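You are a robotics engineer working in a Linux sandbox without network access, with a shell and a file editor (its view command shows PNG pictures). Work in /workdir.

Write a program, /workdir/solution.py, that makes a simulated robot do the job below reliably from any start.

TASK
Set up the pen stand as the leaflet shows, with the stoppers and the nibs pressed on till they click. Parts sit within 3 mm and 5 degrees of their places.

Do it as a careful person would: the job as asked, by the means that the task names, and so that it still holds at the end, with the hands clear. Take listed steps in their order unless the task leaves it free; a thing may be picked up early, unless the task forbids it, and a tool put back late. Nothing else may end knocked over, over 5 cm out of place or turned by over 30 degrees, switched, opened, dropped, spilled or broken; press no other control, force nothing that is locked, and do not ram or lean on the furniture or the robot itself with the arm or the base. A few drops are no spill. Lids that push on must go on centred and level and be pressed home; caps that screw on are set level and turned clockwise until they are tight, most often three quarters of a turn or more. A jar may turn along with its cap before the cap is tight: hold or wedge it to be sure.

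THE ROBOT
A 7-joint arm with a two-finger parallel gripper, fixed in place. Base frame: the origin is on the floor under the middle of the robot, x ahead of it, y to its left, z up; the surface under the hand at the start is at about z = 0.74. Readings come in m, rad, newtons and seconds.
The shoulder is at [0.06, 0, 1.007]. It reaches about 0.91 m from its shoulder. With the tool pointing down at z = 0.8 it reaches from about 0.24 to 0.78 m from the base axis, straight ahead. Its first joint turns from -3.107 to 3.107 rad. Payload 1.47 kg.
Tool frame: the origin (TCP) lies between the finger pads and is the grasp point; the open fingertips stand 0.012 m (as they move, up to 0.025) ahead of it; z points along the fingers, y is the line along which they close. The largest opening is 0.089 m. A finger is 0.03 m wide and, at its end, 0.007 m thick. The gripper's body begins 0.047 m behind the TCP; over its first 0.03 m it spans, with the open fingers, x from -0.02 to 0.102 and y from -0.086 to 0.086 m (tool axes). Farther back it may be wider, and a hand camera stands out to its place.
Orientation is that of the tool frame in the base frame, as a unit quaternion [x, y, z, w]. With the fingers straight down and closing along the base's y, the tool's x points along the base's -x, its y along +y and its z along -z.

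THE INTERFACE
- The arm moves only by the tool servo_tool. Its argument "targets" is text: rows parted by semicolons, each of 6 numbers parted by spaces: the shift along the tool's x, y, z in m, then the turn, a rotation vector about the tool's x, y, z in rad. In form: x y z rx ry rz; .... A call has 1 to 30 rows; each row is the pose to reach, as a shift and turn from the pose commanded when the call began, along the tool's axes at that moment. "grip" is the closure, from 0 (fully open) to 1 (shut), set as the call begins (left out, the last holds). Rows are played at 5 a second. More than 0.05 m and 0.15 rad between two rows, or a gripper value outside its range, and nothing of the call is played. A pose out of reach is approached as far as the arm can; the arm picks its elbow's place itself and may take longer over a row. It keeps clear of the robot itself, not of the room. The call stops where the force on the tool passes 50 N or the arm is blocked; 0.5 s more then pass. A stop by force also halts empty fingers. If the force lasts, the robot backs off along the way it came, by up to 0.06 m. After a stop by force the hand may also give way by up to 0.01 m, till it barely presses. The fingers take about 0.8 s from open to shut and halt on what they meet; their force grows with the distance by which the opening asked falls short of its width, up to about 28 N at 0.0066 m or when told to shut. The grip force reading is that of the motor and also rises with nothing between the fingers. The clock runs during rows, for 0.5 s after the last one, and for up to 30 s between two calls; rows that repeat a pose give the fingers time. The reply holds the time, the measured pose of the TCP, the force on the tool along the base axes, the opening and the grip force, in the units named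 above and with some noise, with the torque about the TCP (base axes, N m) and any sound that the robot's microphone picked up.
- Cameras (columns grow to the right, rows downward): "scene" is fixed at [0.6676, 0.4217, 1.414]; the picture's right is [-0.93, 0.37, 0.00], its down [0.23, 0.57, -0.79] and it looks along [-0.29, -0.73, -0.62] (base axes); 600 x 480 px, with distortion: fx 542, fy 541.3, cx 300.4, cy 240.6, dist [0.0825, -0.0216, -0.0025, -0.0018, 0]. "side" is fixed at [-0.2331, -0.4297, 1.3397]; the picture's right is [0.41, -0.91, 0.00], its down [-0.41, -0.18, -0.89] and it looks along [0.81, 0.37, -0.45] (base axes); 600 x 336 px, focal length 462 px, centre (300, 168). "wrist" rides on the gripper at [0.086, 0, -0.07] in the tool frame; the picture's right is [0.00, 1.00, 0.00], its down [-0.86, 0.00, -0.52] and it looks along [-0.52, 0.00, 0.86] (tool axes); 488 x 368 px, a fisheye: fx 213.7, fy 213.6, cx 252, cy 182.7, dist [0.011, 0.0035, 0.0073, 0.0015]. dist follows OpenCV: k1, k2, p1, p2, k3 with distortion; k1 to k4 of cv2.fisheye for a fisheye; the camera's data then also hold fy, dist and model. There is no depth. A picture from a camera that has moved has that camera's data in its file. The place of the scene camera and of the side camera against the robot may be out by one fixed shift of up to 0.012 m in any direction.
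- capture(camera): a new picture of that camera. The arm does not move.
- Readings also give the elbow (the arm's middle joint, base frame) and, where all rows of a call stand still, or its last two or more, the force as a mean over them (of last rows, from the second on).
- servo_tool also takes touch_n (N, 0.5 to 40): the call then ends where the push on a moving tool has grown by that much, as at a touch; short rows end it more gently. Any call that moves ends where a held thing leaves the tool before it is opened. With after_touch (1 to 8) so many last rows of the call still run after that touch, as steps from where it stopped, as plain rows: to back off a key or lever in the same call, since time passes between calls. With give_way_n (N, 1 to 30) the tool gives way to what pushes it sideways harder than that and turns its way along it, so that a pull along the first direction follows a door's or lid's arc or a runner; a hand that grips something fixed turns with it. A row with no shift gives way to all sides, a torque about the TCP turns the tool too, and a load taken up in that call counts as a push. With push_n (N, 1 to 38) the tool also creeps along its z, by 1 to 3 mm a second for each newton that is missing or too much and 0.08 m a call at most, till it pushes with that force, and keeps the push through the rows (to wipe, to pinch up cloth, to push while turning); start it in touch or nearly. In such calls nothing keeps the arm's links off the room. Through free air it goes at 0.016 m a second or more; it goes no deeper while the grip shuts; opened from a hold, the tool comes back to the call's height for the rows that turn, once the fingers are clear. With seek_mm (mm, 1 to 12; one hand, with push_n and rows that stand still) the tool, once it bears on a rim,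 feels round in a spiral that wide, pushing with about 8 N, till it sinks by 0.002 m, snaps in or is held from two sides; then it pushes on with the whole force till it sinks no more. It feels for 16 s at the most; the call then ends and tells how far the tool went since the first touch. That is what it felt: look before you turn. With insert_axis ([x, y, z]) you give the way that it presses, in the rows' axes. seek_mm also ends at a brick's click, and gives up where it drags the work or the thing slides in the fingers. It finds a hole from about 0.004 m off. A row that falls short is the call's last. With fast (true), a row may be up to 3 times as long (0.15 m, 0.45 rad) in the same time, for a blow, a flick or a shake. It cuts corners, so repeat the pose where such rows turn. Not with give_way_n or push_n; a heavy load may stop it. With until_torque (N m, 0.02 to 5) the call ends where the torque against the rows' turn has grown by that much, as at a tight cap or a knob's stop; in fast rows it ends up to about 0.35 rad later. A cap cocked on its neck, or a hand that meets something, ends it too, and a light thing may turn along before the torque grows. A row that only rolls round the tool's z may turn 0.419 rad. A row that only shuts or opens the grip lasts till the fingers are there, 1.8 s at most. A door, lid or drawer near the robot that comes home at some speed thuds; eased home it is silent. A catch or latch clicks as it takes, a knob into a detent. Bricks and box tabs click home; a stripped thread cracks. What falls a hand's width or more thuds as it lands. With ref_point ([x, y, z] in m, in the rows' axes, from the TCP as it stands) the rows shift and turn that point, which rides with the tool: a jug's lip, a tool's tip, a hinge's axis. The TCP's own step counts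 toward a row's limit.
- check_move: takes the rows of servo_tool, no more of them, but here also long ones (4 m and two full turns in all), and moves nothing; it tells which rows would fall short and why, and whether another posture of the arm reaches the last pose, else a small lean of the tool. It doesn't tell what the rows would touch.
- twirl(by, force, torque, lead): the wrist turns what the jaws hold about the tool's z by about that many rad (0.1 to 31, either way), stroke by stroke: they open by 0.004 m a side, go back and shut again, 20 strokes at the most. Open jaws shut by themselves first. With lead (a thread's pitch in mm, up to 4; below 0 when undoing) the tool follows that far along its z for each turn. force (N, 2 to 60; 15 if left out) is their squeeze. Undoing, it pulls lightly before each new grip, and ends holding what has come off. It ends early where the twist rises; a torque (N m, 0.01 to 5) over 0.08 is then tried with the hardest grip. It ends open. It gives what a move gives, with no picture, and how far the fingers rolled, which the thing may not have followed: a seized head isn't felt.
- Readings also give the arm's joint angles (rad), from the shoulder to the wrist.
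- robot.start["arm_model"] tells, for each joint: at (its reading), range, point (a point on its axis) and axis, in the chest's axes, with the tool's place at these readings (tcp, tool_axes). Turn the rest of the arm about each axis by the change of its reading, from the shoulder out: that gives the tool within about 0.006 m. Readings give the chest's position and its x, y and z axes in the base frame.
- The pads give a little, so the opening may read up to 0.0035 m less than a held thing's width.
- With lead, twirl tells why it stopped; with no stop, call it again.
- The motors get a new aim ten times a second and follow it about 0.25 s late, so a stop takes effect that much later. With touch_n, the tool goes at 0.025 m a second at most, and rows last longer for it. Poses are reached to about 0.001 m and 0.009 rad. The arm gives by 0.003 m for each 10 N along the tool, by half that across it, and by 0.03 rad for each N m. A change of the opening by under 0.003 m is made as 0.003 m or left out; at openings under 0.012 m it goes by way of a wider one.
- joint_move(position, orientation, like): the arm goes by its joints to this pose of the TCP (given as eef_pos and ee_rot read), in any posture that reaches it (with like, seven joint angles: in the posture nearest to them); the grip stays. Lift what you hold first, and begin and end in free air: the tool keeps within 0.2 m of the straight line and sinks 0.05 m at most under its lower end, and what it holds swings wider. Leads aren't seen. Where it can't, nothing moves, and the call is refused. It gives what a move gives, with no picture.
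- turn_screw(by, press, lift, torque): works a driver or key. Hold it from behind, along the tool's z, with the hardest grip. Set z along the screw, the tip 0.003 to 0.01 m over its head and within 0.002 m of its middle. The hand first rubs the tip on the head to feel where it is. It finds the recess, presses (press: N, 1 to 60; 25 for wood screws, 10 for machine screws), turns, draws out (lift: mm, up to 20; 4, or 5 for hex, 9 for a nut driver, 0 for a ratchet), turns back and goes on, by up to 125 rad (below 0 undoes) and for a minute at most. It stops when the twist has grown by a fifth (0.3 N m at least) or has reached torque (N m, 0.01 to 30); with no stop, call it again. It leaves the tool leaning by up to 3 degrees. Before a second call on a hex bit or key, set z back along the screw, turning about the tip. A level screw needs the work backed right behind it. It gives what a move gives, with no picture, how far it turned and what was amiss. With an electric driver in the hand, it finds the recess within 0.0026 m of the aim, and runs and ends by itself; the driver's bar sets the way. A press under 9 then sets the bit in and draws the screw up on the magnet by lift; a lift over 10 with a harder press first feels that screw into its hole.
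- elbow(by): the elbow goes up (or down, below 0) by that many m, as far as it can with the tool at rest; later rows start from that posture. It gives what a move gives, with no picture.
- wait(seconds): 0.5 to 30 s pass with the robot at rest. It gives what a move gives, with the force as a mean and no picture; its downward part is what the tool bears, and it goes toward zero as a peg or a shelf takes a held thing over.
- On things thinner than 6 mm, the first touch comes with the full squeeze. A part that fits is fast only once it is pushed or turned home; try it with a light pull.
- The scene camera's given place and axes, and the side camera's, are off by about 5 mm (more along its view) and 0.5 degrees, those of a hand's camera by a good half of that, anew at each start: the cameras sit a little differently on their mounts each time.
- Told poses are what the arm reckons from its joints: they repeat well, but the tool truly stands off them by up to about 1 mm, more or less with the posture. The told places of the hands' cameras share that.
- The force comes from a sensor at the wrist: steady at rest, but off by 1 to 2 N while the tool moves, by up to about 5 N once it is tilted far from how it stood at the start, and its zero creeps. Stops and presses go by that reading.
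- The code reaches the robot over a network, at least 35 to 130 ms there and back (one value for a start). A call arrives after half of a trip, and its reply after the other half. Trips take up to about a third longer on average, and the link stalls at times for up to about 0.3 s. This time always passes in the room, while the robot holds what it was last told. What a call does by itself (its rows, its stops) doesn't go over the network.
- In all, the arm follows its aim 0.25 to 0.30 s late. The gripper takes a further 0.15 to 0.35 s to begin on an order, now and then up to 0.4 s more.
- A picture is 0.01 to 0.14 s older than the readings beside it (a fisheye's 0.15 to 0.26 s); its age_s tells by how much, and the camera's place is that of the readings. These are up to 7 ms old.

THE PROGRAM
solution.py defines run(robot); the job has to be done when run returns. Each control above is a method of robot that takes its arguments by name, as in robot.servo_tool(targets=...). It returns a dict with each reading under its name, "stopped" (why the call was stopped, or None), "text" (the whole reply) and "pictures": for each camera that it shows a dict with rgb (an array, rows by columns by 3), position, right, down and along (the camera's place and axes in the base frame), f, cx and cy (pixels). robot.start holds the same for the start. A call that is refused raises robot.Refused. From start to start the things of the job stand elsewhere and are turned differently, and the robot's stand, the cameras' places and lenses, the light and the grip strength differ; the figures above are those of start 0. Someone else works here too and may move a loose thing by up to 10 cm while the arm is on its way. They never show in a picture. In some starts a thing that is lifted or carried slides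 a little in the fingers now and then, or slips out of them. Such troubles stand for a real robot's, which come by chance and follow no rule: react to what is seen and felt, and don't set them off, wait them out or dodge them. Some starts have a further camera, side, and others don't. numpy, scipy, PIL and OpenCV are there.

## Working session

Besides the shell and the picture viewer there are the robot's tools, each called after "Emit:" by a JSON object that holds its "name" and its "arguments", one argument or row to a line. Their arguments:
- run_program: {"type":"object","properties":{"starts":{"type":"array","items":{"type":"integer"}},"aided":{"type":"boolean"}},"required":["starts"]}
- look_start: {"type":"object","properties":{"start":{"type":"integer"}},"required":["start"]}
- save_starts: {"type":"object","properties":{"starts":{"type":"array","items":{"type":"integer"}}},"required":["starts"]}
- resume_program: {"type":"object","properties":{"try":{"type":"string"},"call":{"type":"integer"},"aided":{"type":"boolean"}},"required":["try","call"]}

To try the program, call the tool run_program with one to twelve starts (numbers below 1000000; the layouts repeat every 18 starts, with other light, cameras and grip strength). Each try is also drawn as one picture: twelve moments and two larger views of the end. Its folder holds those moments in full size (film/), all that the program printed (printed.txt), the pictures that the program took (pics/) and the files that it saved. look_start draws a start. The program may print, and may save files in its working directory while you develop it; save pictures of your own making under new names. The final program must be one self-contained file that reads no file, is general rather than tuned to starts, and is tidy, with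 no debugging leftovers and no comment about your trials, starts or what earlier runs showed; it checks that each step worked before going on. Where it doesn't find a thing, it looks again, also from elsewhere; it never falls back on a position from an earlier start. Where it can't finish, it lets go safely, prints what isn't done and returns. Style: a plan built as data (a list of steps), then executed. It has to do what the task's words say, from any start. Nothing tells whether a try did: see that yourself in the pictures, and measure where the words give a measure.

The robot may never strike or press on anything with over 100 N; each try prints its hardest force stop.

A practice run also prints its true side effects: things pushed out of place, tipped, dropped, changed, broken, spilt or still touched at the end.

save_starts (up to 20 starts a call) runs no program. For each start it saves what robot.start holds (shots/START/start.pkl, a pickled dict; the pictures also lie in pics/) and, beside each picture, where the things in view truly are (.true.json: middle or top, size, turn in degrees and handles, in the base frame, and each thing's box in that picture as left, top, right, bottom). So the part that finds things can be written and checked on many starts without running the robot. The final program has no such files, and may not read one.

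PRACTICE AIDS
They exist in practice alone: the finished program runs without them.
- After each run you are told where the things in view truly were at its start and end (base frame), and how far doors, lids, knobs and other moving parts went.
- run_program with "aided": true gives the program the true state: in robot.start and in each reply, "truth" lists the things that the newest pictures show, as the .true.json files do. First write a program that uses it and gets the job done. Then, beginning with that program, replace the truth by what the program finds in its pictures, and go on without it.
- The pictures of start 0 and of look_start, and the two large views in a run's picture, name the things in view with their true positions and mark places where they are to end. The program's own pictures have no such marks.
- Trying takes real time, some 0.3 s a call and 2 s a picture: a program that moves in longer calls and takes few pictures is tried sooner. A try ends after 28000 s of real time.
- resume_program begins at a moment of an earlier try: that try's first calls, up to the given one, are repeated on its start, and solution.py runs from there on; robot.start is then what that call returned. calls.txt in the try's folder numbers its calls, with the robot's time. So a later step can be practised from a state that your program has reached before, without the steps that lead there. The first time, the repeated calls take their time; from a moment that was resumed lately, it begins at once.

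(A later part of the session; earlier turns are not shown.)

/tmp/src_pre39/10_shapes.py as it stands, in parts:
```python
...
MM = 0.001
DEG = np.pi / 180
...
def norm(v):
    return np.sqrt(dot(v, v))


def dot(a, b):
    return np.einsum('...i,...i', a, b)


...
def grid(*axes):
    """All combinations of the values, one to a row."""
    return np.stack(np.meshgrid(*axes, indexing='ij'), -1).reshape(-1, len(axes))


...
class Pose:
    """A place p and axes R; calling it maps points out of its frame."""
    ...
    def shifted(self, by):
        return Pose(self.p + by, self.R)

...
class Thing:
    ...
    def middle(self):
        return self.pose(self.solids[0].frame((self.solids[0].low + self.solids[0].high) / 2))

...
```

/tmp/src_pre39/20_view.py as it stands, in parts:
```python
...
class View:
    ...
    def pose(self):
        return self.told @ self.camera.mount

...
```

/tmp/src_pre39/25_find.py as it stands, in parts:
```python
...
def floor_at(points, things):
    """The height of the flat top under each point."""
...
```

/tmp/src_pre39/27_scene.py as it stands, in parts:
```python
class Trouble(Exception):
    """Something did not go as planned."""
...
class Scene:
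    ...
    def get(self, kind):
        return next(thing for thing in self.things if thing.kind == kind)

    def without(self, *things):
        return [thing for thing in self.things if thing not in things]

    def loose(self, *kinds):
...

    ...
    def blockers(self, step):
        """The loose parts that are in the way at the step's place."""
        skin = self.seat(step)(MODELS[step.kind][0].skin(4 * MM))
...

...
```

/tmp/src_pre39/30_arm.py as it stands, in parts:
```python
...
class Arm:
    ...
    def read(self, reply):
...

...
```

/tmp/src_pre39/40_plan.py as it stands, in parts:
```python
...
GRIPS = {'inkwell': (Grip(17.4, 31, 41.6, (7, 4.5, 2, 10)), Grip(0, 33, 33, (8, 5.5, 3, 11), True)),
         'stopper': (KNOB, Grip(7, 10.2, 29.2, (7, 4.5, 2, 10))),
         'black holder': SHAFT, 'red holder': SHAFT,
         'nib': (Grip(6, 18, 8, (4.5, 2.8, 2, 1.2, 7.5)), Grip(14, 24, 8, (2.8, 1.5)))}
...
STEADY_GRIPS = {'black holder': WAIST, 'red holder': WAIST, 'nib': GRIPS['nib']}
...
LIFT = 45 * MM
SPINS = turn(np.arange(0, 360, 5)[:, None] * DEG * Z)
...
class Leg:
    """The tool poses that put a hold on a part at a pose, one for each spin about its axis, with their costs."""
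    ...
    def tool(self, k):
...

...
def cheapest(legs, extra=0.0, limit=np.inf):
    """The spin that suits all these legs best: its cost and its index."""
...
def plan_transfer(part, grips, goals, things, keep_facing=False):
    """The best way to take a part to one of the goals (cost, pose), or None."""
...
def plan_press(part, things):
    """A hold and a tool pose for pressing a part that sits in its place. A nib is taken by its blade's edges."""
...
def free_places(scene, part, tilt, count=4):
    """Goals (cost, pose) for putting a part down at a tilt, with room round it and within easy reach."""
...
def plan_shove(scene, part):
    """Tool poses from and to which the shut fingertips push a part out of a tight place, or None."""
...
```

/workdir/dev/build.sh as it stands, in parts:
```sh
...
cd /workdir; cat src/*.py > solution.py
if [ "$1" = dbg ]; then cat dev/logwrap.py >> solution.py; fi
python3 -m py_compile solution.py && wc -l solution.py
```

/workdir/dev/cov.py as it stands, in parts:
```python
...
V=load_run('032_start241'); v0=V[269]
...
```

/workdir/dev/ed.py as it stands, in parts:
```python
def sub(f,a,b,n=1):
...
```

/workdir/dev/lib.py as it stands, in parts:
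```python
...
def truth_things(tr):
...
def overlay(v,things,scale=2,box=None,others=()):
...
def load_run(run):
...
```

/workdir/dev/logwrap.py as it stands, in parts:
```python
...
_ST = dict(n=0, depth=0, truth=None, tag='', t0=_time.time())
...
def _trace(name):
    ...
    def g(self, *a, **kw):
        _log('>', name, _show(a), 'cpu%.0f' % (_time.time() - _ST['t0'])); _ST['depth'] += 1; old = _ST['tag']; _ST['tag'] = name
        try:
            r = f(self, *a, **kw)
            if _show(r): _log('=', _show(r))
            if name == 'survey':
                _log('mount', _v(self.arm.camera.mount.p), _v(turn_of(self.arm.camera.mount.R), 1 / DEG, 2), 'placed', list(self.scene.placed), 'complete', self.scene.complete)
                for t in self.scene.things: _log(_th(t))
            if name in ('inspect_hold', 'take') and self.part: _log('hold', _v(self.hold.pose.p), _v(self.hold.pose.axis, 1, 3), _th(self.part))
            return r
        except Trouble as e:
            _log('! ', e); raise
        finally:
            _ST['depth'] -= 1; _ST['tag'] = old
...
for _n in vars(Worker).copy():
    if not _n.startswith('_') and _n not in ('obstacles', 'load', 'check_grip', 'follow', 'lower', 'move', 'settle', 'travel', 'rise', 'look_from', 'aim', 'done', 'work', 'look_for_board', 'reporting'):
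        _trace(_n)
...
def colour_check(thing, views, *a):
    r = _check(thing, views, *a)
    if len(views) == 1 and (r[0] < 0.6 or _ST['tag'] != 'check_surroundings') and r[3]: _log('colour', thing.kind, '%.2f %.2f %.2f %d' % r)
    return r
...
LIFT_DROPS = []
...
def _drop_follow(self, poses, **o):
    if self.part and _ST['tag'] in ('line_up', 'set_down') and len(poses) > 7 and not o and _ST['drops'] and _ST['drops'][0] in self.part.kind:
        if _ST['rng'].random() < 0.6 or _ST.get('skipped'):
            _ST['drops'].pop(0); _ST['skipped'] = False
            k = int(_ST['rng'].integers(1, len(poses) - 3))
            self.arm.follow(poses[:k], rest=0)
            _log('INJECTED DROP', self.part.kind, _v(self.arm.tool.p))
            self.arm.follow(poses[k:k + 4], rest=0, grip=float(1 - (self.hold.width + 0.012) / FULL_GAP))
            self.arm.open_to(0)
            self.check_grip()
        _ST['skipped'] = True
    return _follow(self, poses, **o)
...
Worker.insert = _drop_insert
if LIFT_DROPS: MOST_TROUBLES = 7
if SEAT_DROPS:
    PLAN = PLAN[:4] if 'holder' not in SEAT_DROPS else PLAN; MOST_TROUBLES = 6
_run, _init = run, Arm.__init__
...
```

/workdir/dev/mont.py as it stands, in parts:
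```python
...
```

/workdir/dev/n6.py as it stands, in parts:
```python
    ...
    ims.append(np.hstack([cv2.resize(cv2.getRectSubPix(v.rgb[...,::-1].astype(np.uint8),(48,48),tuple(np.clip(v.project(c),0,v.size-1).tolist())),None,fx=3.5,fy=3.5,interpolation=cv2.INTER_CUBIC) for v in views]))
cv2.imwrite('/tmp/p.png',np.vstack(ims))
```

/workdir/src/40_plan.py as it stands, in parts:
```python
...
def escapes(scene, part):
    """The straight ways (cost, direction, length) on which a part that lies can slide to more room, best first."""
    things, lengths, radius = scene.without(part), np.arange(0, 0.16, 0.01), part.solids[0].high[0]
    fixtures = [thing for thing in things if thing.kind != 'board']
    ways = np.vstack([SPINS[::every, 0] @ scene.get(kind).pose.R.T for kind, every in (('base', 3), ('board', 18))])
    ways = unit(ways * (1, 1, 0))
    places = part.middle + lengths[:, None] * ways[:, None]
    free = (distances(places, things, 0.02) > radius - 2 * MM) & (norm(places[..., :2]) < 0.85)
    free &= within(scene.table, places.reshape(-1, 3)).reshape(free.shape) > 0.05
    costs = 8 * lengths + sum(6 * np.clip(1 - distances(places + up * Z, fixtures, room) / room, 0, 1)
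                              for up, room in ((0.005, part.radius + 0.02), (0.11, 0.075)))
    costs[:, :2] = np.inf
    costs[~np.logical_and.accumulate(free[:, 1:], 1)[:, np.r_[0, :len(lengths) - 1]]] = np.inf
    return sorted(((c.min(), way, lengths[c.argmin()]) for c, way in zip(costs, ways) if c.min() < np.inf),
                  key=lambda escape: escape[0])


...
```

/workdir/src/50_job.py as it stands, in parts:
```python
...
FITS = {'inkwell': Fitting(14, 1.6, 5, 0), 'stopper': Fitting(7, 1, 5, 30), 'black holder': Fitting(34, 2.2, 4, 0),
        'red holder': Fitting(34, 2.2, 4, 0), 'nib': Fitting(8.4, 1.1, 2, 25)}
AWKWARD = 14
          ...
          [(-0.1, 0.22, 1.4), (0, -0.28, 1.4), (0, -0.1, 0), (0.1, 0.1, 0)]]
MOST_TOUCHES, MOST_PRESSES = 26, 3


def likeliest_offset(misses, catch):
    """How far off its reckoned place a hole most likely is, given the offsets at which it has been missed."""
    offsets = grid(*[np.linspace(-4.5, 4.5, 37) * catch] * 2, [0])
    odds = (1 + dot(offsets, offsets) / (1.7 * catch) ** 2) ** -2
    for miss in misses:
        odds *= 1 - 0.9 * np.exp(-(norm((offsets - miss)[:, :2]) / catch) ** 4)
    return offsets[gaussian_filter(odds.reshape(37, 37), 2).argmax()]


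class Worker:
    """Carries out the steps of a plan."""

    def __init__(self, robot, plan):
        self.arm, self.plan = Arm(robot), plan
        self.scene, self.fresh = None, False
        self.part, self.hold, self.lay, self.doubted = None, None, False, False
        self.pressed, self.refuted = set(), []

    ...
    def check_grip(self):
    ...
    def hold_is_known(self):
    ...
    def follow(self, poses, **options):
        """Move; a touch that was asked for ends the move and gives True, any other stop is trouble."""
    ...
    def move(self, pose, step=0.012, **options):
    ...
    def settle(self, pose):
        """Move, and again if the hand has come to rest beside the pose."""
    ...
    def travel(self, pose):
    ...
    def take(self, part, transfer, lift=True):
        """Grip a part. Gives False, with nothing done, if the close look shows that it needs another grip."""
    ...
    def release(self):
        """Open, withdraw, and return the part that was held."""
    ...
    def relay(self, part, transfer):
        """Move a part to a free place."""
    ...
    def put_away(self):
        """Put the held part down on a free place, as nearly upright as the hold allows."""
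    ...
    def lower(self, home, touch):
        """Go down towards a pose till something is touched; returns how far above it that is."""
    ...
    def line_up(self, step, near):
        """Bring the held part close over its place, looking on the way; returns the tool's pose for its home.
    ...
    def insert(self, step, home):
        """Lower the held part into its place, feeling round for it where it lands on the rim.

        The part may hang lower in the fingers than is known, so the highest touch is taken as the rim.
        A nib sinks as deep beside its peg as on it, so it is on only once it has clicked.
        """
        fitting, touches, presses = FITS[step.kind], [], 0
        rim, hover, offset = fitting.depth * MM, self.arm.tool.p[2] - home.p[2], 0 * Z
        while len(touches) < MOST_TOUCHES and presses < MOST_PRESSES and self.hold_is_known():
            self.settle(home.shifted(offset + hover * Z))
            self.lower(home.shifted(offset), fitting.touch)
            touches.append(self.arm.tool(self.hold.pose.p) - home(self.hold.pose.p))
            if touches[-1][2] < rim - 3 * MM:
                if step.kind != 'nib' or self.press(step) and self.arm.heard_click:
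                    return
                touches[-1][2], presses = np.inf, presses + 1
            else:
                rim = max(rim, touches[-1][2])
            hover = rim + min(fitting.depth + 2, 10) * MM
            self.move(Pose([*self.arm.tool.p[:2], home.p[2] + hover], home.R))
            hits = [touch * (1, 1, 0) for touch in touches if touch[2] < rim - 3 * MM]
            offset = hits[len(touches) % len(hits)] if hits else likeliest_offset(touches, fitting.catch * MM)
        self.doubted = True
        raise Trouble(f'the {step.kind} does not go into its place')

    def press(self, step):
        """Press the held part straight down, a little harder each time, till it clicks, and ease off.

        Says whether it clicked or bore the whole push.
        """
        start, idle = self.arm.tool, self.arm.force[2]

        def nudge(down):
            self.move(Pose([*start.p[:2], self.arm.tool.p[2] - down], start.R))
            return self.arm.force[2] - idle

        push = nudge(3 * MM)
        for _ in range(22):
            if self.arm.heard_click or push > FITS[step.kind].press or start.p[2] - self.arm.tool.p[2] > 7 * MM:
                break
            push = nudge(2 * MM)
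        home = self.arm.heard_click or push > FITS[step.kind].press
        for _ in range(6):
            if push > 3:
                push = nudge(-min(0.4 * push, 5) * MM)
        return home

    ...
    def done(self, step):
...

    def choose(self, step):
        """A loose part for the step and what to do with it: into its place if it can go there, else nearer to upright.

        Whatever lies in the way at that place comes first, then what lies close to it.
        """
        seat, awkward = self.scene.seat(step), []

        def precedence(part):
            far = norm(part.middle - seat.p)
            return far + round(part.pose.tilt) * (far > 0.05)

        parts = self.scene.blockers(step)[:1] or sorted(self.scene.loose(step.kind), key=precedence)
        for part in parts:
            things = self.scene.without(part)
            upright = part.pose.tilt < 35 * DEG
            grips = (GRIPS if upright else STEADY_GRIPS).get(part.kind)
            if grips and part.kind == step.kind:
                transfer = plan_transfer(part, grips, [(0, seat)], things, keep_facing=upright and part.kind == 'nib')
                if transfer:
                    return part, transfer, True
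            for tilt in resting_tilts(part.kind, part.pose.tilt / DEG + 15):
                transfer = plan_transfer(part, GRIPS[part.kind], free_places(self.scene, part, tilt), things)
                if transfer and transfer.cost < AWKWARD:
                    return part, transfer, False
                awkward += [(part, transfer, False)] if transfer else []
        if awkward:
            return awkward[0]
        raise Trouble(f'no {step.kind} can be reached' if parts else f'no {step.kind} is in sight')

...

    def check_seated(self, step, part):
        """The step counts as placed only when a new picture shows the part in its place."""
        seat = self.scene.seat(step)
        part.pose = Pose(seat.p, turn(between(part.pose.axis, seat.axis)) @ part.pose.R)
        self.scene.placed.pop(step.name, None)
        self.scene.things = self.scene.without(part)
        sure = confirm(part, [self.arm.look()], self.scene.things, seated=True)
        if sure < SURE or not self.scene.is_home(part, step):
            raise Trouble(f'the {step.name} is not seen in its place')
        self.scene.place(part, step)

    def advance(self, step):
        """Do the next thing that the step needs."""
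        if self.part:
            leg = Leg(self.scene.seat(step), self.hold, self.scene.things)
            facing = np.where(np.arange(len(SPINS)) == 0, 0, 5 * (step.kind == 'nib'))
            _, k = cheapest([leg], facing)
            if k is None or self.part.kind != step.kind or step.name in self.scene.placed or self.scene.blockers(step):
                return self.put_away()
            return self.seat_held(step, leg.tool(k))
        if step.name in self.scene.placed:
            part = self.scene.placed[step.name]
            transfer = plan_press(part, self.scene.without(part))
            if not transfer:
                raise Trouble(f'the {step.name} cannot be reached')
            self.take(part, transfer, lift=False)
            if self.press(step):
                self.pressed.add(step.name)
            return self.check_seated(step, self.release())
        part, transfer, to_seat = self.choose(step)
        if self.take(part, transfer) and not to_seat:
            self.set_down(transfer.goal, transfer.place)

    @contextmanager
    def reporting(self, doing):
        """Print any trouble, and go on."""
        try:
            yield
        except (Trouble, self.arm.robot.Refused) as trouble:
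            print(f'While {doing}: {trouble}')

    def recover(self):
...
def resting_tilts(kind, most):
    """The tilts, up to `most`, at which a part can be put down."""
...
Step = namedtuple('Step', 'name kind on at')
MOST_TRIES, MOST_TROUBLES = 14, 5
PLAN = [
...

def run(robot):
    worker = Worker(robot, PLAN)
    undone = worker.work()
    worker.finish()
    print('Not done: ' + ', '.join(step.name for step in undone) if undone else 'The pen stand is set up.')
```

```bash
cd /workdir && cat > /tmp/e.py <<'EOF'
import sys; sys.path.insert(0,'dev')
from ed import sub
s=open('src/50_job.py').read()
def cut(a,b):
    i=s.index(a); return s[i:s.index(b,i)]
sub('50', cut('def likeliest_offset','class Worker'), '''def likeliest_offset(misses, catch):
    """How far off its reckoned place a hole most likely is, given the misses: offsets, each with what it rules out."""
    offsets = grid(*[np.linspace(-4.5, 4.5, 37) * catch] * 2, [0])
    odds = (1 + dot(offsets, offsets) / (1.7 * catch) ** 2) ** -2
    for miss, reach in misses:
        odds *= 1 - 0.9 * np.exp(-(norm((offsets - miss)[:, :2]) / reach) ** 4)
    return offsets[gaussian_filter(odds.reshape(37, 37), 2).argmax()]


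''')
sub('50', cut("        fitting, touches, presses = FITS","    def press("), '''        fitting, touches, strays = FITS[step.kind], [], []
        rim, hover, offset = fitting.depth * MM, self.arm.tool.p[2] - home.p[2], 0 * Z
        while len(touches) < MOST_TOUCHES and len(strays) < MOST_STRAYS and self.hold_is_known():
            self.settle(home.shifted(offset + hover * Z))
            self.lower(home.shifted(offset), fitting.touch)
            touch = self.arm.tool(self.hold.pose.p) - home(self.hold.pose.p)
            if touch[2] > rim - 3 * MM:
                touches.append(touch)
                rim = max(rim, touch[2])
            elif step.kind != 'nib' or self.press(step) and self.arm.heard_click:
                return
            else:
                strays.append(touch)
            hover, catch = rim + min(fitting.depth + 2, 10) * MM, fitting.catch * MM
            self.move(Pose([*self.arm.tool.p[:2], home.p[2] + hover], home.R))
            hits = [touch * (1, 1, 0) for touch in touches if touch[2] < rim - 3 * MM]
            misses = [(touch, catch) for touch in touches] + [(stray, 2.5 * catch) for stray in strays]
            offset = hits[len(touches) % len(hits)] if hits else likeliest_offset(misses, catch)
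        self.doubted = True
        raise Trouble(f'the {step.kind} does not go into its place')

''')
sub('50','MOST_TOUCHES, MOST_PRESSES = 26, 3','MOST_TOUCHES, MOST_STRAYS = 26, 3')
sub('50','''            self.move(Pose([*start.p[:2], self.arm.tool.p[2] - down], start.R))
            return''','''            self.arm.follow([Pose([*start.p[:2], self.arm.tool.p[2] - down], start.R)])
            self.check_grip()
            return''')
sub('50', cut("    def choose(","    def check_seated("), '''    def fetch(self, step):
        """Take a loose part for the step if it can go into its place; else bring it nearer to upright or into the open.

        Whatever lies in the way at that place comes first, then what lies close to it.
        """
        seat, awkward = self.scene.seat(step), {}

        def precedence(part):
            far = norm(part.middle - seat.p)
            return far + round(part.pose.tilt) * (far > 0.05)

        parts = self.scene.blockers(step)[:1] or sorted(self.scene.loose(step.kind), key=precedence)
        for part in parts:
            things = self.scene.without(part)
            upright = part.pose.tilt < 35 * DEG
            grips = (GRIPS if upright else STEADY_GRIPS).get(part.kind)
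            if grips and part.kind == step.kind:
                transfer = plan_transfer(part, grips, [(0, seat)], things, keep_facing=upright and part.kind == 'nib')
                if transfer:
                    return self.take(part, transfer)
            for tilt in resting_tilts(part.kind, part.pose.tilt / DEG + 15):
                transfer = plan_transfer(part, GRIPS[part.kind], free_places(self.scene, part, tilt), things)
                if transfer and transfer.cost < AWKWARD:
                    return self.relay(part, transfer)
                awkward[part] = awkward.get(part) or transfer
        for part in parts:
            shove = plan_shove(self.scene, part) if part.kind == 'nib' or not awkward.get(part) else None
            if shove:
                return self.shove(part, *shove)
            if awkward.get(part):
                return self.relay(part, awkward[part])
        raise Trouble(f'no {step.kind} can be reached' if parts else f'no {step.kind} is in sight')

    def seat_held(self, step, near):
        """Put the held part into its place, press it home if the hold suits that, and let go."""
        fitting, home = FITS[step.kind], self.line_up(step, near)
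        self.pressed.discard(step.name)
        self.insert(step, home)
        for _ in range(2):
            if not fitting.press and self.arm.tool.p[2] - home.p[2] > 3 * MM:
                self.lower(Pose([*self.arm.tool.p[:2], home.p[2]], home.R), fitting.touch + 2)
        if fitting.press and not self.arm.heard_click and self.arm.tool.tilt > 140 * DEG:
            self.press(step)
        if self.arm.heard_click:
            self.pressed.add(step.name)
        elif fitting.press and norm(((self.arm.tool @ self.hold.pose).p - self.scene.seat(step).p)[:2]) > 4.5 * MM:
            raise Trouble(f'the {step.kind} has come down beside its place')
        self.check_seated(step, self.release())

''')
sub('50', cut("    def advance(","    @contextmanager"), '''    def deliver(self, step):
        """Carry the held part to the step's place and seat it, or put it away if that cannot be done."""
        leg = Leg(self.scene.seat(step), self.hold, self.scene.things)
        _, k = cheapest([leg], 5 * (step.kind == 'nib') * (np.arange(len(SPINS)) > 0))
        wanted = self.part.kind == step.kind and step.name not in self.scene.placed and not self.scene.blockers(step)
        if k is None or not wanted or not self.hold_is_known():
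            return self.put_away()
        self.travel(leg.tool(k).shifted(max(LIFT, (FITS[step.kind].depth + 22) * MM) * Z))
        if self.hold_is_known():
            self.seat_held(step, leg.tool(k))

    def press_placed(self, step):
        """Grip the part that sits in the step's place, and press it home."""
        part = self.scene.placed[step.name]
        transfer = plan_press(part, self.scene.without(part))
        if not (transfer and self.take(part, transfer, lift=False)):
            raise Trouble(f'the {step.name} cannot be reached')
        if self.press(step):
            self.pressed.add(step.name)
        self.check_seated(step, self.release())

    def advance(self, step):
        """Do the next thing that the step needs."""
        if self.part:
            self.deliver(step)
        elif step.name in self.scene.placed:
            self.press_placed(step)
        else:
            self.fetch(step)

''')
sub('50','MOST_TRIES, MOST_TROUBLES = 14, 5','MOST_TRIES, MOST_TROUBLES = 24, 9')
sub('40','''    things, lengths, radius = scene.without(part), np.arange(0, 0.16, 0.01), part.solids[0].high[0]
''','''    things, lengths = scene.without(part), np.arange(0, 0.16, 0.01)
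    radius = min(part.solids[0].high[0], part.middle[2] - floor_at(part.middle, things))
''')
w=open('dev/logwrap.py').read()
w=w.replace("""_ST['tag'] in ('line_up', 'set_down')""","""_ST['tag'] in ('deliver', 'set_down')""")
w=w.replace("'look_for_board', 'reporting'):","'look_for_board', 'reporting', 'hold_is_known', 'has_room'):")
w=w.replace("""            if name == 'survey':
""","""            if name == 'survey' and _ST.pop('resumed', False): self.pressed |= set(self.scene.placed)
            if name == 'survey':
""")
w=w.replace("""def run(robot):
""","""def run(robot):
    _ST['resumed'] = robot.start['time'] > 1
""")
w=w.replace("if LIFT_DROPS: MOST_TROUBLES = 7\n","").replace("; MOST_TROUBLES = 6","")
open('dev/logwrap.py','w').write(w)
EOF
python3 /tmp/e.py && dev/build.sh dbg && awk 'length>120' src/*.py; sed -n '225,235p' runs/035_start287/calls.txt | cut -c1-140; sed -n '284,292p' runs/035_start288/calls.txt | cut -c1-140
```

```text
2164 solution.py
225 338.1 s servo_tool
226 339.9 s servo_tool
227 339.9 s capture
228 344.2 s servo_tool
229 345.3 s servo_tool
230 347.1 s servo_tool
231 353.1 s servo_tool
232 353.1 s capture
233 355.0 s servo_tool
234 357.8 s servo_tool
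235 357.8 s capture
284 558.3 s capture
285 568.5 s servo_tool
286 575.2 s servo_tool
287 577.4 s servo_tool
288 577.5 s capture
289 579.4 s servo_tool
290 582.9 s servo_tool
291 582.9 s capture
292 587.0 s servo_tool
```

Emit:
{"name": "resume_program", "arguments": {
  "try": "035_start287",
  "call": 231,
  "aided": true
}}

```text
start 287: the program ran to its end; ended at 864 s after 234 calls; force stops 0; side effects: none; picture: runs/039_start287/film.png
truly, at the start (base frame, m): slate stand base middle [0.69, 0.273, 0.778], turned 180.0 degrees; china inkwell middle [0.446, 0.321, 0.761], turned 75.0 degrees; black pen holder middle [0.655, 0.098, 0.82], turned 94.0 degrees; china inkwell middle [0.68, 0.387, 0.766], turned 94.0 degrees; red pen holder middle [0.705, 0.101, 0.82], turned 94.0 degrees; brass stopper middle [0.699, 0.176, 0.764], turned 66.0 degrees; gilt nib middle [0.555, 0.091, 0.799], turned -86.0 degrees; brass stopper middle [0.559, 0.296, 0.764], turned 2.0 degrees; gilt nib middle [0.605, 0.094, 0.799], turned -86.0 degrees; nib block middle [0.63, 0.096, 0.768], turned -86.0 degrees; brown desk board middle [0.615, 0.24, 0.745], turned -86.0 degrees
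truly, at the end (base frame, m): slate stand base middle [0.691, 0.272, 0.778], turned 180.0 degrees; china inkwell middle [0.66, 0.288, 0.776], turned 157.0 degrees; black pen holder middle [0.756, 0.242, 0.836], turned 104.0 degrees; china inkwell middle [0.721, 0.288, 0.775], turned 88.0 degrees; red pen holder middle [0.627, 0.243, 0.839], turned 108.0 degrees; brass stopper middle [0.721, 0.288, 0.798], turned 71.0 degrees; gilt nib middle [0.629, 0.243, 0.913], turned 77.0 degrees; brass stopper middle [0.661, 0.288, 0.8], turned -2.0 degrees; gilt nib middle [0.757, 0.242, 0.911], turned 180.0 degrees; nib block middle [0.63, 0.096, 0.768], turned -86.0 degrees; brown desk board middle [0.615, 0.24, 0.745], turned -86.0 degrees
Looking again: the red holder is not where it was
Looking again: the red holder is not where it was
Looking again: the red holder is not where it was
Looking again: the red holder is not where it was
Looking again: the red holder is not where it was
Looking again: the red holder is not where it was
The pen stand is set up.
```

```bash
cd /workdir && awk '/> fetch right nib/{f=1} f' runs/039_start287/trace.txt | grep -v "capture" | cut -c1-170 | head -64; grep -n "> insert" -A40 runs/039_start287/trace.txt | cut -c1-150 | head -50
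```

```text
 > fetch right nib cpu38
  > take nib@(573.4 150.2 753.7) t90.0 h-127 [err(0.4 0.2 -0.3) t90 y-40] T(cost 25.6 pick (574.6 151.8 775.7)t180 place (610.9 254.9 911.4)t90 goal (628.7 242.1 894.3)t0
   #13 t397 r1 grip=0.775 (611.0 297.3 964.4) lean0 j(-0.3 0.1 1.3 2.3) F(0.0 -0.7 -0.7) gap20.4 gf0  
   #14 t400 r12  (573.6 152.1 821.0) lean0 j(-0.3 0.2 0.8 2.4) F(-0.3 -0.6 -0.4) gap20.4 gf0  
   colour nib 0.94 0.87 1.00 341
   colour nib 0.94 0.88 1.00 299
   colour nib 0.94 0.89 1.00 375
   colour nib 0.95 0.91 1.00 297
   colour nib 0.87 0.74 0.98 393
   colour nib 0.86 0.73 0.99 327
   colour nib 0.83 0.66 0.98 350
   colour nib 0.83 0.67 0.98 329
   colour nib 0.85 0.71 0.94 323
   colour nib 0.87 0.74 0.95 290
   colour nib 0.90 0.82 0.99 368
   colour nib 0.82 0.66 0.90 289
   colour nib 0.90 0.80 0.99 386
   colour nib 0.88 0.75 0.97 321
   colour nib 0.87 0.73 0.97 343
   colour nib 0.85 0.70 0.97 325
   colour nib 0.93 0.85 0.98 355
   colour nib 0.93 0.87 1.00 309
   colour nib 0.86 0.71 0.96 397
   colour nib 0.94 0.88 0.97 310
   colour nib 0.79 0.57 0.91 397
   colour nib 0.71 0.42 0.85 339
   colour nib 0.74 0.47 0.89 358
   colour nib 0.71 0.42 0.85 352
   refit 0.65 moved(0.3 0.2 0.0) nib@(573.6 151.4 753.7) t90.0 h-129 [err(0.6 1.4 -0.3) t90 y-40]
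   colour nib 0.94 0.89 1.00 373
   confirm 0.63 
   > check_surroundings  cpu60
   #16 t402 r3  (574.7 152.6 800.0) lean0 j(-0.3 0.2 0.8 2.4) F(0.0 -0.7 -0.6) gap20.4 gf0  
   #17 t404 r6 touch_n=4 (575.7 153.8 776.0) lean0 j(-0.3 0.2 0.7 2.4) F(0.0 -0.6 -0.5) gap20.4 gf0  
   #18 t405 r1 grip=1 (575.6 153.8 776.0) lean0 j(-0.3 0.2 0.7 2.4) F(-0.1 -0.6 -0.5) gap8.1 gf28  
   #19 t407 r6  (574.8 152.9 821.5) lean0 j(-0.3 0.2 0.8 2.4) F(-0.3 -0.9 -0.5) gap8.1 gf28  
   > inspect_hold  cpu67
    hold (-15.9 0.0 22.3) (1.000 -0.000 0.002) nib@(572.8 150.5 799.2) t90.1 h-129 [err(0.8 0.5 -0.8) t90 y-39]
   = True
   hold (-15.9 0.0 22.3) (1.000 -0.000 0.002) nib@(572.8 150.5 799.2) t90.1 h-129 [err(0.8 0.5 -0.8) t90 y-39]
  = True
> advance right nib cpu68
 > deliver right nib cpu68
  > put_away  cpu68
   > set_down (507.8 202.9 753.7)t90 (522.2 196.1 776.0)t180 cpu68
    #21 t411 r18  (522.8 197.0 821.5) lean0 j(-0.0 0.0 0.7 0.8) F(-0.1 -0.9 -0.7) gap8.1 gf28  
    > inspect_hold  cpu75
     hold (-15.9 0.0 22.3) (1.000 -0.000 0.002) nib@(525.6 195.7 799.2) t90.0 h-26 [err(-0.4 0.7 0.2) t90 y64]
    > check_surroundings  cpu76
    #23 t413 r3  (521.4 195.2 797.7) lean0 j(-0.0 0.0 0.7 0.8) F(-0.2 -0.9 -0.5) gap8.1 gf28  
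    #24 t415 r11 touch_n=3 (522.8 196.1 776.3) lean0 j(-0.0 0.0 0.6 0.8) F(0.1 -0.9 0.1) gap8.1 gf28 stopped in row 10: the force on the tool changed by as much as was as
    > release  cpu81
     #25 t416 r1 grip=0.774 (522.8 196.1 776.2) lean0 j(-0.0 0.0 0.6 0.8) F(-0.1 -0.9 -0.3) gap20.1 gf0  
     #26 t418 r6  (522.2 196.1 821.2) lean0 j(-0.0 0.0 0.7 0.8) F(-0.2 -0.7 -0.5) gap20.1 gf0  
     = nib@(525.6 194.8 754.0) t90.0 h-26 [err(-0.4 -0.2 -45.0) t90 y64]
    colour nib 0.94 0.91 1.00 372
    colour nib 0.94 0.92 1.00 308
    colour nib 0.95 0.92 1.00 344
    colour nib 0.94 0.92 0.99 303
    colour nib 0.83 0.68 0.97 352
    colour nib 0.74 0.50 0.91 346
    colour nib 0.84 0.71 0.97 396
    colour nib 0.78 0.59 0.95 345
    colour nib 0.90 0.84 0.98 375
556:   > insert right nib (606.5 253.7 911.1)t90 cpu536
557-    #175 t771 r2  (607.1 253.4 931.1) lean90 j(-0.2 -1.8 1.3 -0.6) F(-0.1 -0.6 0.1) gap8.1 gf28  
558-    #176 t772 r2  (605.8 253.9 931.4) lean90 j(-0.2 -1.8 1.3 -0.6) F(0.0 -0.7 0.0) gap8.1 gf28  
559-    #177 t773 r2  (607.0 253.2 931.3) lean89 j(-0.2 -1.8 1.3 -0.6) F(-0.2 -0.8 0.0) gap8.1 gf28  
560-    #178 t775 r10 touch_n=2 (607.1 253.4 920.0) lean90 j(-0.2 -1.8 1.3 -0.5) F(0.0 -0.8 0.6) gap8.1 gf28 stopped in row 6: the force on the tool c
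561-    #179 t776 r2  (606.8 253.4 929.5) lean89 j(-0.2 -1.8 1.3 -0.6) F(0.1 -0.7 0.0) gap8.1 gf28  
562-    #180 t777 r2  (606.6 254.4 930.6) lean90 j(-0.2 -1.8 1.3 -0.6) F(-0.2 -0.5 -0.1) gap8.1 gf28  
563-    #181 t778 r2  (605.5 253.0 929.8) lean90 j(-0.2 -1.8 1.3 -0.6) F(0.0 -0.5 0.0) gap8.1 gf29  
564-    #182 t779 r2  (606.2 254.2 929.6) lean90 j(-0.2 -1.8 1.3 -0.6) F(0.2 -0.6 -0.2) gap8.1 gf28  
565-    #183 t781 r10 touch_n=2 (606.1 254.1 919.9) lean90 j(-0.2 -1.8 1.3 -0.5) F(0.1 -0.5 0.7) gap8.1 gf28 stopped in row 7: the force on the tool c
566-    #184 t782 r2  (606.0 253.8 929.8) lean89 j(-0.2 -1.8 1.3 -0.6) F(0.1 -0.5 -0.2) gap8.1 gf28  
567-    #185 t783 r2  (606.0 253.0 929.7) lean90 j(-0.2 -1.8 1.3 -0.6) F(0.0 -0.7 -0.4) gap8.1 gf28  
568-    #186 t784 r10 touch_n=2 (606.4 253.0 920.2) lean90 j(-0.2 -1.8 1.3 -0.5) F(0.2 -0.8 0.5) gap8.1 gf28 stopped in row 6: the force on the tool c
569-    #187 t785 r2  (605.9 252.6 929.5) lean89 j(-0.2 -1.8 1.3 -0.6) F(0.2 -0.9 -0.2) gap8.1 gf28  
570-    #188 t786 r2  (607.1 255.4 930.4) lean90 j(-0.2 -1.8 1.3 -0.6) F(0.2 -0.8 0.0) gap8.1 gf28  
571-    #189 t788 r10 touch_n=2 (607.7 255.1 919.9) lean90 j(-0.2 -1.8 1.3 -0.5) F(-0.1 -0.6 0.2) gap8.1 gf28 stopped in row 6: the force on the tool 
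572-    #190 t789 r2  (607.3 254.9 929.5) lean90 j(-0.2 -1.8 1.3 -0.6) F(0.2 -0.5 -0.2) gap8.1 gf28  
573-    #191 t790 r2  (604.8 253.7 930.7) lean89 j(-0.2 -1.8 1.3 -0.6) F(-0.1 -0.3 -0.2) gap8.1 gf27  
574-    #192 t792 r10 touch_n=2 (605.1 253.7 920.1) lean89 j(-0.2 -1.8 1.3 -0.5) F(-0.2 -0.7 0.5) gap8.1 gf28 stopped in row 6: the force on the tool 
575-    #193 t793 r2  (604.6 253.5 930.3) lean90 j(-0.2 -1.8 1.3 -0.6) F(0.0 -0.2 -0.1) gap8.1 gf28  
576-    #194 t794 r2  (606.4 251.8 930.5) lean89 j(-0.2 -1.8 1.3 -0.6) F(0.1 -0.5 -0.3) gap8.1 gf28  
577-    #195 t795 r2  (605.1 252.3 930.2) lean90 j(-0.2 -1.8 1.3 -0.6) F(0.0 -0.5 -0.2) gap8.1 gf28  
578-    #196 t796 r2  (606.4 251.6 930.5) lean90 j(-0.2 -1.8 1.3 -0.6) F(0.0 -0.5 -0.1) gap8.1 gf28  
579-    #197 t797 r10 touch_n=2 (606.1 252.4 919.9) lean90 j(-0.2 -1.8 1.3 -0.5) F(0.0 -0.7 0.5) gap8.1 gf28 stopped in row 6: the force on the tool c
580-    #198 t798 r2  (606.1 251.9 930.1) lean90 j(-0.2 -1.8 1.3 -0.6) F(0.0 -0.6 -0.3) gap8.1 gf28  
581-    #199 t799 r2  (605.7 256.2 930.5) lean90 j(-0.1 -1.8 1.3 -0.6) F(0.1 -0.7 -0.2) gap8.1 gf28  
582-    #200 t800 r2  (605.9 254.9 930.4) lean90 j(-0.2 -1.8 1.3 -0.6) F(0.1 -0.6 -0.3) gap8.1 gf28  
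583-    #201 t801 r2  (605.6 256.1 930.3) lean90 j(-0.1 -1.8 1.3 -0.6) F(0.2 -0.6 -0.3) gap8.1 gf28  
584-    #202 t803 r10 touch_n=2 (606.6 255.2 920.0) lean90 j(-0.1 -1.8 1.3 -0.5) F(0.3 -0.5 0.4) gap8.1 gf28 stopped in row 6: the force on the tool c
585-    #203 t804 r2  (605.9 256.2 930.1) lean90 j(-0.1 -1.8 1.3 -0.6) F(0.0 -0.6 -0.1) gap8.1 gf28  
586-    #204 t805 r2  (608.3 251.9 930.3) lean90 j(-0.2 -1.8 1.3 -0.6) F(0.0 -0.6 -0.3) gap8.1 gf29  
587-    #205 t806 r2  (608.1 252.9 930.3) lean90 j(-0.2 -1.8 1.3 -0.6) F(0.1 -0.6 -0.4) gap8.1 gf28  
588-    #206 t808 r10 touch_n=2 (608.9 252.8 912.1) lean90 j(-0.1 -1.8 1.3 -0.5) F(0.1 -0.6 0.9) gap8.1 gf28 stopped in row 9: the force on the tool c
589-    > press right nib cpu569
590-     #207 t809 r2  (608.8 251.9 911.8) lean90 j(-0.1 -1.8 1.3 -0.5) F(0.1 -0.5 4.6) gap8.1 gf29  
591-     #208 t810 r2  (609.7 253.1 911.7) lean90 j(-0.1 -1.8 1.3 -0.5) F(0.3 -0.5 7.5) gap8.1 gf28  
592-     #209 t811 r2  (609.1 253.5 911.8) lean90 j(-0.1 -1.8 1.3 -0.5) F(0.2 -0.5 10.1) gap8.1 gf28  
593-     #210 t812 r2  (609.5 253.1 911.5) lean90 j(-0.1 -1.8 1.3 -0.5) F(0.4 -0.6 12.6) gap8.1 gf28  
594-     #211 t813 r2  (609.3 251.9 910.6) lean90 j(-0.1 -1.8 1.3 -0.5) F(0.1 -0.6 14.3) gap8.1 gf28  ['heard: snap']
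595-     #212 t814 r2  (608.3 253.1 911.0) lean89 j(-0.1 -1.8 1.3 -0.5) F(0.1 -0.5 7.8) gap8.1 gf28  
596-     #213 t815 r2  (607.3 252.3 910.9) lean90 j(-0.1 -1.8 1.3 -0.5) F(0.1 -0.5 3.7) gap8.1 gf28  
```

```bash
cd /workdir && sed -i "s/    if len(views) == 1 and (r\[0\] < 0.6 or _ST\['tag'\] != 'check_surroundings') and r\[3\]: _log/    if len(views) == 1 and r[0] < 0.6 and _ST['tag'] == 'check_surroundings' and r[3]: _log/" dev/logwrap.py; grep -v "colour\|capture" runs/039_start287/trace.txt | awk '/> line_up/{c++} c==1||c==7' | cut -c1-160 | grep -v "^ *#.*r[0-9]*  (" | awk '/> recover/{s=1} /> line_up/{s=0} /> insert/{s=1} !s' | head -50; grep -n "capture" runs/039_start287/trace.txt | awk -F: '$1>100 && $1<170' | head
```

```text
   > line_up right nib (608.7 251.7 911.2)t90 cpu123
    > inspect_hold  cpu123
     hold (16.8 0.0 22.2) (-1.000 -0.000 -0.002) nib@(627.9 241.8 957.8) t0.2 h-115 [err(-0.1 -0.2 -1.2) t0 y80]
    #42 t454 r9 touch_n=2 (596.1 224.2 931.9) lean90 j(0.4 -1.9 1.5 -0.6) F(0.0 -1.0 -0.6) gap8.1 gf28  
    #44 t458 r14 touch_n=2 (621.8 279.0 931.1) lean90 j(0.4 -1.9 1.5 -0.7) F(0.2 -1.0 -0.6) gap8.1 gf28  
    #46 t460 r8 touch_n=2 (608.3 250.8 931.9) lean90 j(0.3 -1.9 1.5 -0.6) F(-0.2 -1.0 -0.6) gap8.1 gf28  
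    > inspect_carrier right nib  cpu136
     confirm 0.25 e0.27 red holder@(622.7 243.9 837.9) t0.8 h179 [err(-5.3 1.9 -1.1) t1 y109]
     !  the red holder is not where it was
    !  the red holder is not where it was
   !  the red holder is not where it was
  !  the red holder is not where it was
 !  the red holder is not where it was
   > line_up right nib (608.5 251.9 911.2)t90 cpu522
    > inspect_hold  cpu522
     hold (16.8 0.0 22.2) (-1.000 -0.000 -0.002) nib@(629.0 242.6 959.0) t0.1 h-115 [err(0.0 -0.4 -0.0) t0 y79]
    #167 t763 r9 touch_n=2 (595.5 224.4 931.2) lean90 j(-0.2 -1.8 1.3 -0.5) F(0.1 -0.5 0.2) gap8.1 gf28  
    #169 t766 r14 touch_n=2 (621.4 279.0 932.0) lean90 j(-0.2 -1.8 1.3 -0.6) F(-0.2 -0.9 -0.3) gap8.1 gf28  
    #171 t768 r7 touch_n=2 (609.0 251.9 931.5) lean90 j(-0.2 -1.8 1.3 -0.6) F(0.2 -0.6 0.0) gap8.1 gf28  
    > inspect_carrier right nib  cpu533
     confirm 0.57 e0.58 red holder@(624.7 244.2 838.1) t1.7 h179 [err(-3.3 2.2 -0.9) t1 y109]
    > check_surroundings  cpu534
    #173 t770 r2 touch_n=2 (605.5 254.4 931.5) lean90 j(-0.2 -1.8 1.3 -0.6) F(-0.1 -0.6 -0.1) gap8.1 gf28  
    > inspect_hold  cpu535
     hold (16.8 0.0 22.2) (-1.000 -0.000 -0.002) nib@(625.6 244.9 933.6) t0.2 h-115 [err(0.6 -0.1 0.6) t0 y79]
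    > inspect_carrier right nib  cpu536
     confirm 0.60 e0.61 red holder@(624.6 244.2 838.1) t1.9 h179 [err(-3.4 2.2 -0.9) t1 y109]
    = (606.5 253.7 911.1)t90
101:     #22 capture
110:    #27 capture
144:   #31 capture
```

```bash
cd /workdir && sed -n '40,60p' dev/lib.py; grep -n "mount\|base@" runs/039_start287/trace.txt | cut -c1-140 | head -12; cat > dev/q1.py <<'EOF'
from lib import *
run=sys.argv[1]; V=load_run(run); ims=[]
ns=list(map(int,sys.argv[2:]))
tr=[t for v in V.values() for t in truth_things(v.truth or []) if v.c['n']<=ns[0]] if hasattr(V[ns[0]],'c') else truth_things(V[ns[0]].truth)
H=[t for t in tr if t.kind=='red holder'][-1]; B=[t for t in tr if t.kind=='base'][-1]
print(H.truth)
for n in ns:
    v=V[n]; print(n,v.pose.p,v.pose.axis)
    im=overlay(v,[H,B],scale=1); cv2.putText(im,str(n),(5,20),0,.6,(0,255,255),2); ims.append(im)
while len(ims)%2: ims.append(ims[0]*0)
cv2.imwrite('/tmp/p.png',cv2.resize(np.vstack([np.hstack(ims[k:k+2]) for k in range(0,len(ims),2)]),None,fx=1.4,fy=1.4,interpolation=cv2.INTER_CUBIC))
EOF
timeout 200 python3 dev/q1.py 039_start287 41 43 45 47
```

```text
    import json; files=sorted(glob.glob(f'/workdir/runs/{run}/pics/*_wrist.png'),key=lambda f:int(f.split('/')[-1].split('_')[0]))[-len(L):]
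    class Lazy(dict):
        def __missing__(s,n):
            c=next(c for c in L if c['n']==n); f=files[[e['n'] for e in L].index(n)]; assert norm(np.array(json.load(open(f[:-3]+'json'))['position'])-c['position'])<1e-3; c['rgb']=cv2.imread(f)[...,::-1]
            R=Rotation.from_matrix(np.stack([c['right'],c['down'],c['along']],1)).as_matrix()
            v=View(c,Pose(c['position']-x[3:],R),cam,Pose(c['p'],c['R']),c['gap']); v.tag=c['tag']; v.truth=c['truth']; v.n=n; v.c=c; v.tool=Pose(c['p'],c['R']); s[n]=v; return v
    V=Lazy(); V.log=L; V.cam=cam
    return V
38: mount (-1.7 0.2 -2.2) (-0.39 0.37 -0.04) placed ['base', 'left inkwell', 'right inkwell', 'left stopper', 'right stopper', 'black holder
40: base@(690.8 272.2 752.4) t0.2 h179
228: mount (-1.3 1.3 -1.5) (-0.16 0.36 -0.26) placed ['base', 'left inkwell', 'right inkwell', 'left stopper', 'right stopper', 'black holde
230: base@(690.8 272.5 752.8) t0.1 h180
285: mount (-1.5 0.5 -1.7) (-0.32 0.33 -0.14) placed ['base', 'left inkwell', 'right inkwell', 'left stopper', 'right stopper', 'black holde
287: base@(690.6 272.4 752.4) t0.2 h180
344: mount (-1.0 0.9 -1.8) (-0.21 0.29 0.08) placed ['base', 'left inkwell', 'right inkwell', 'left stopper', 'right stopper', 'black holder
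346: base@(690.4 272.6 752.9) t0.1 h179
403: mount (-0.9 0.9 -1.6) (-0.23 0.25 -0.04) placed ['base', 'left inkwell', 'right inkwell', 'left stopper', 'right stopper', 'black holde
405: base@(690.6 272.2 752.7) t0.2 h179
462: mount (-1.9 0.4 -1.8) (-0.34 0.42 -0.18) placed ['base', 'left inkwell', 'right inkwell', 'left stopper', 'right stopper', 'black holde
464: base@(690.6 272.3 752.4) t0.2 h180
{'name': 'red pen holder', 'centre': [0.628, 0.242, 0.839], 'size': [0.012, 0.012, 0.129], 'yaw': 109.0, 'tilt': 1, 'foot_top_z': [0.774, 0.903]}
41 [0.5424 0.2811 0.8687] [ 0.7749 -0.3629  0.5175]
43 [0.5305 0.2538 0.8453] [ 0.7747 -0.3629  0.5178]
45 [0.5562 0.3088 0.8444] [ 0.7747 -0.3632  0.5176]
47 [0.5428 0.2808 0.8451] [ 0.7749 -0.3631  0.5174]
```

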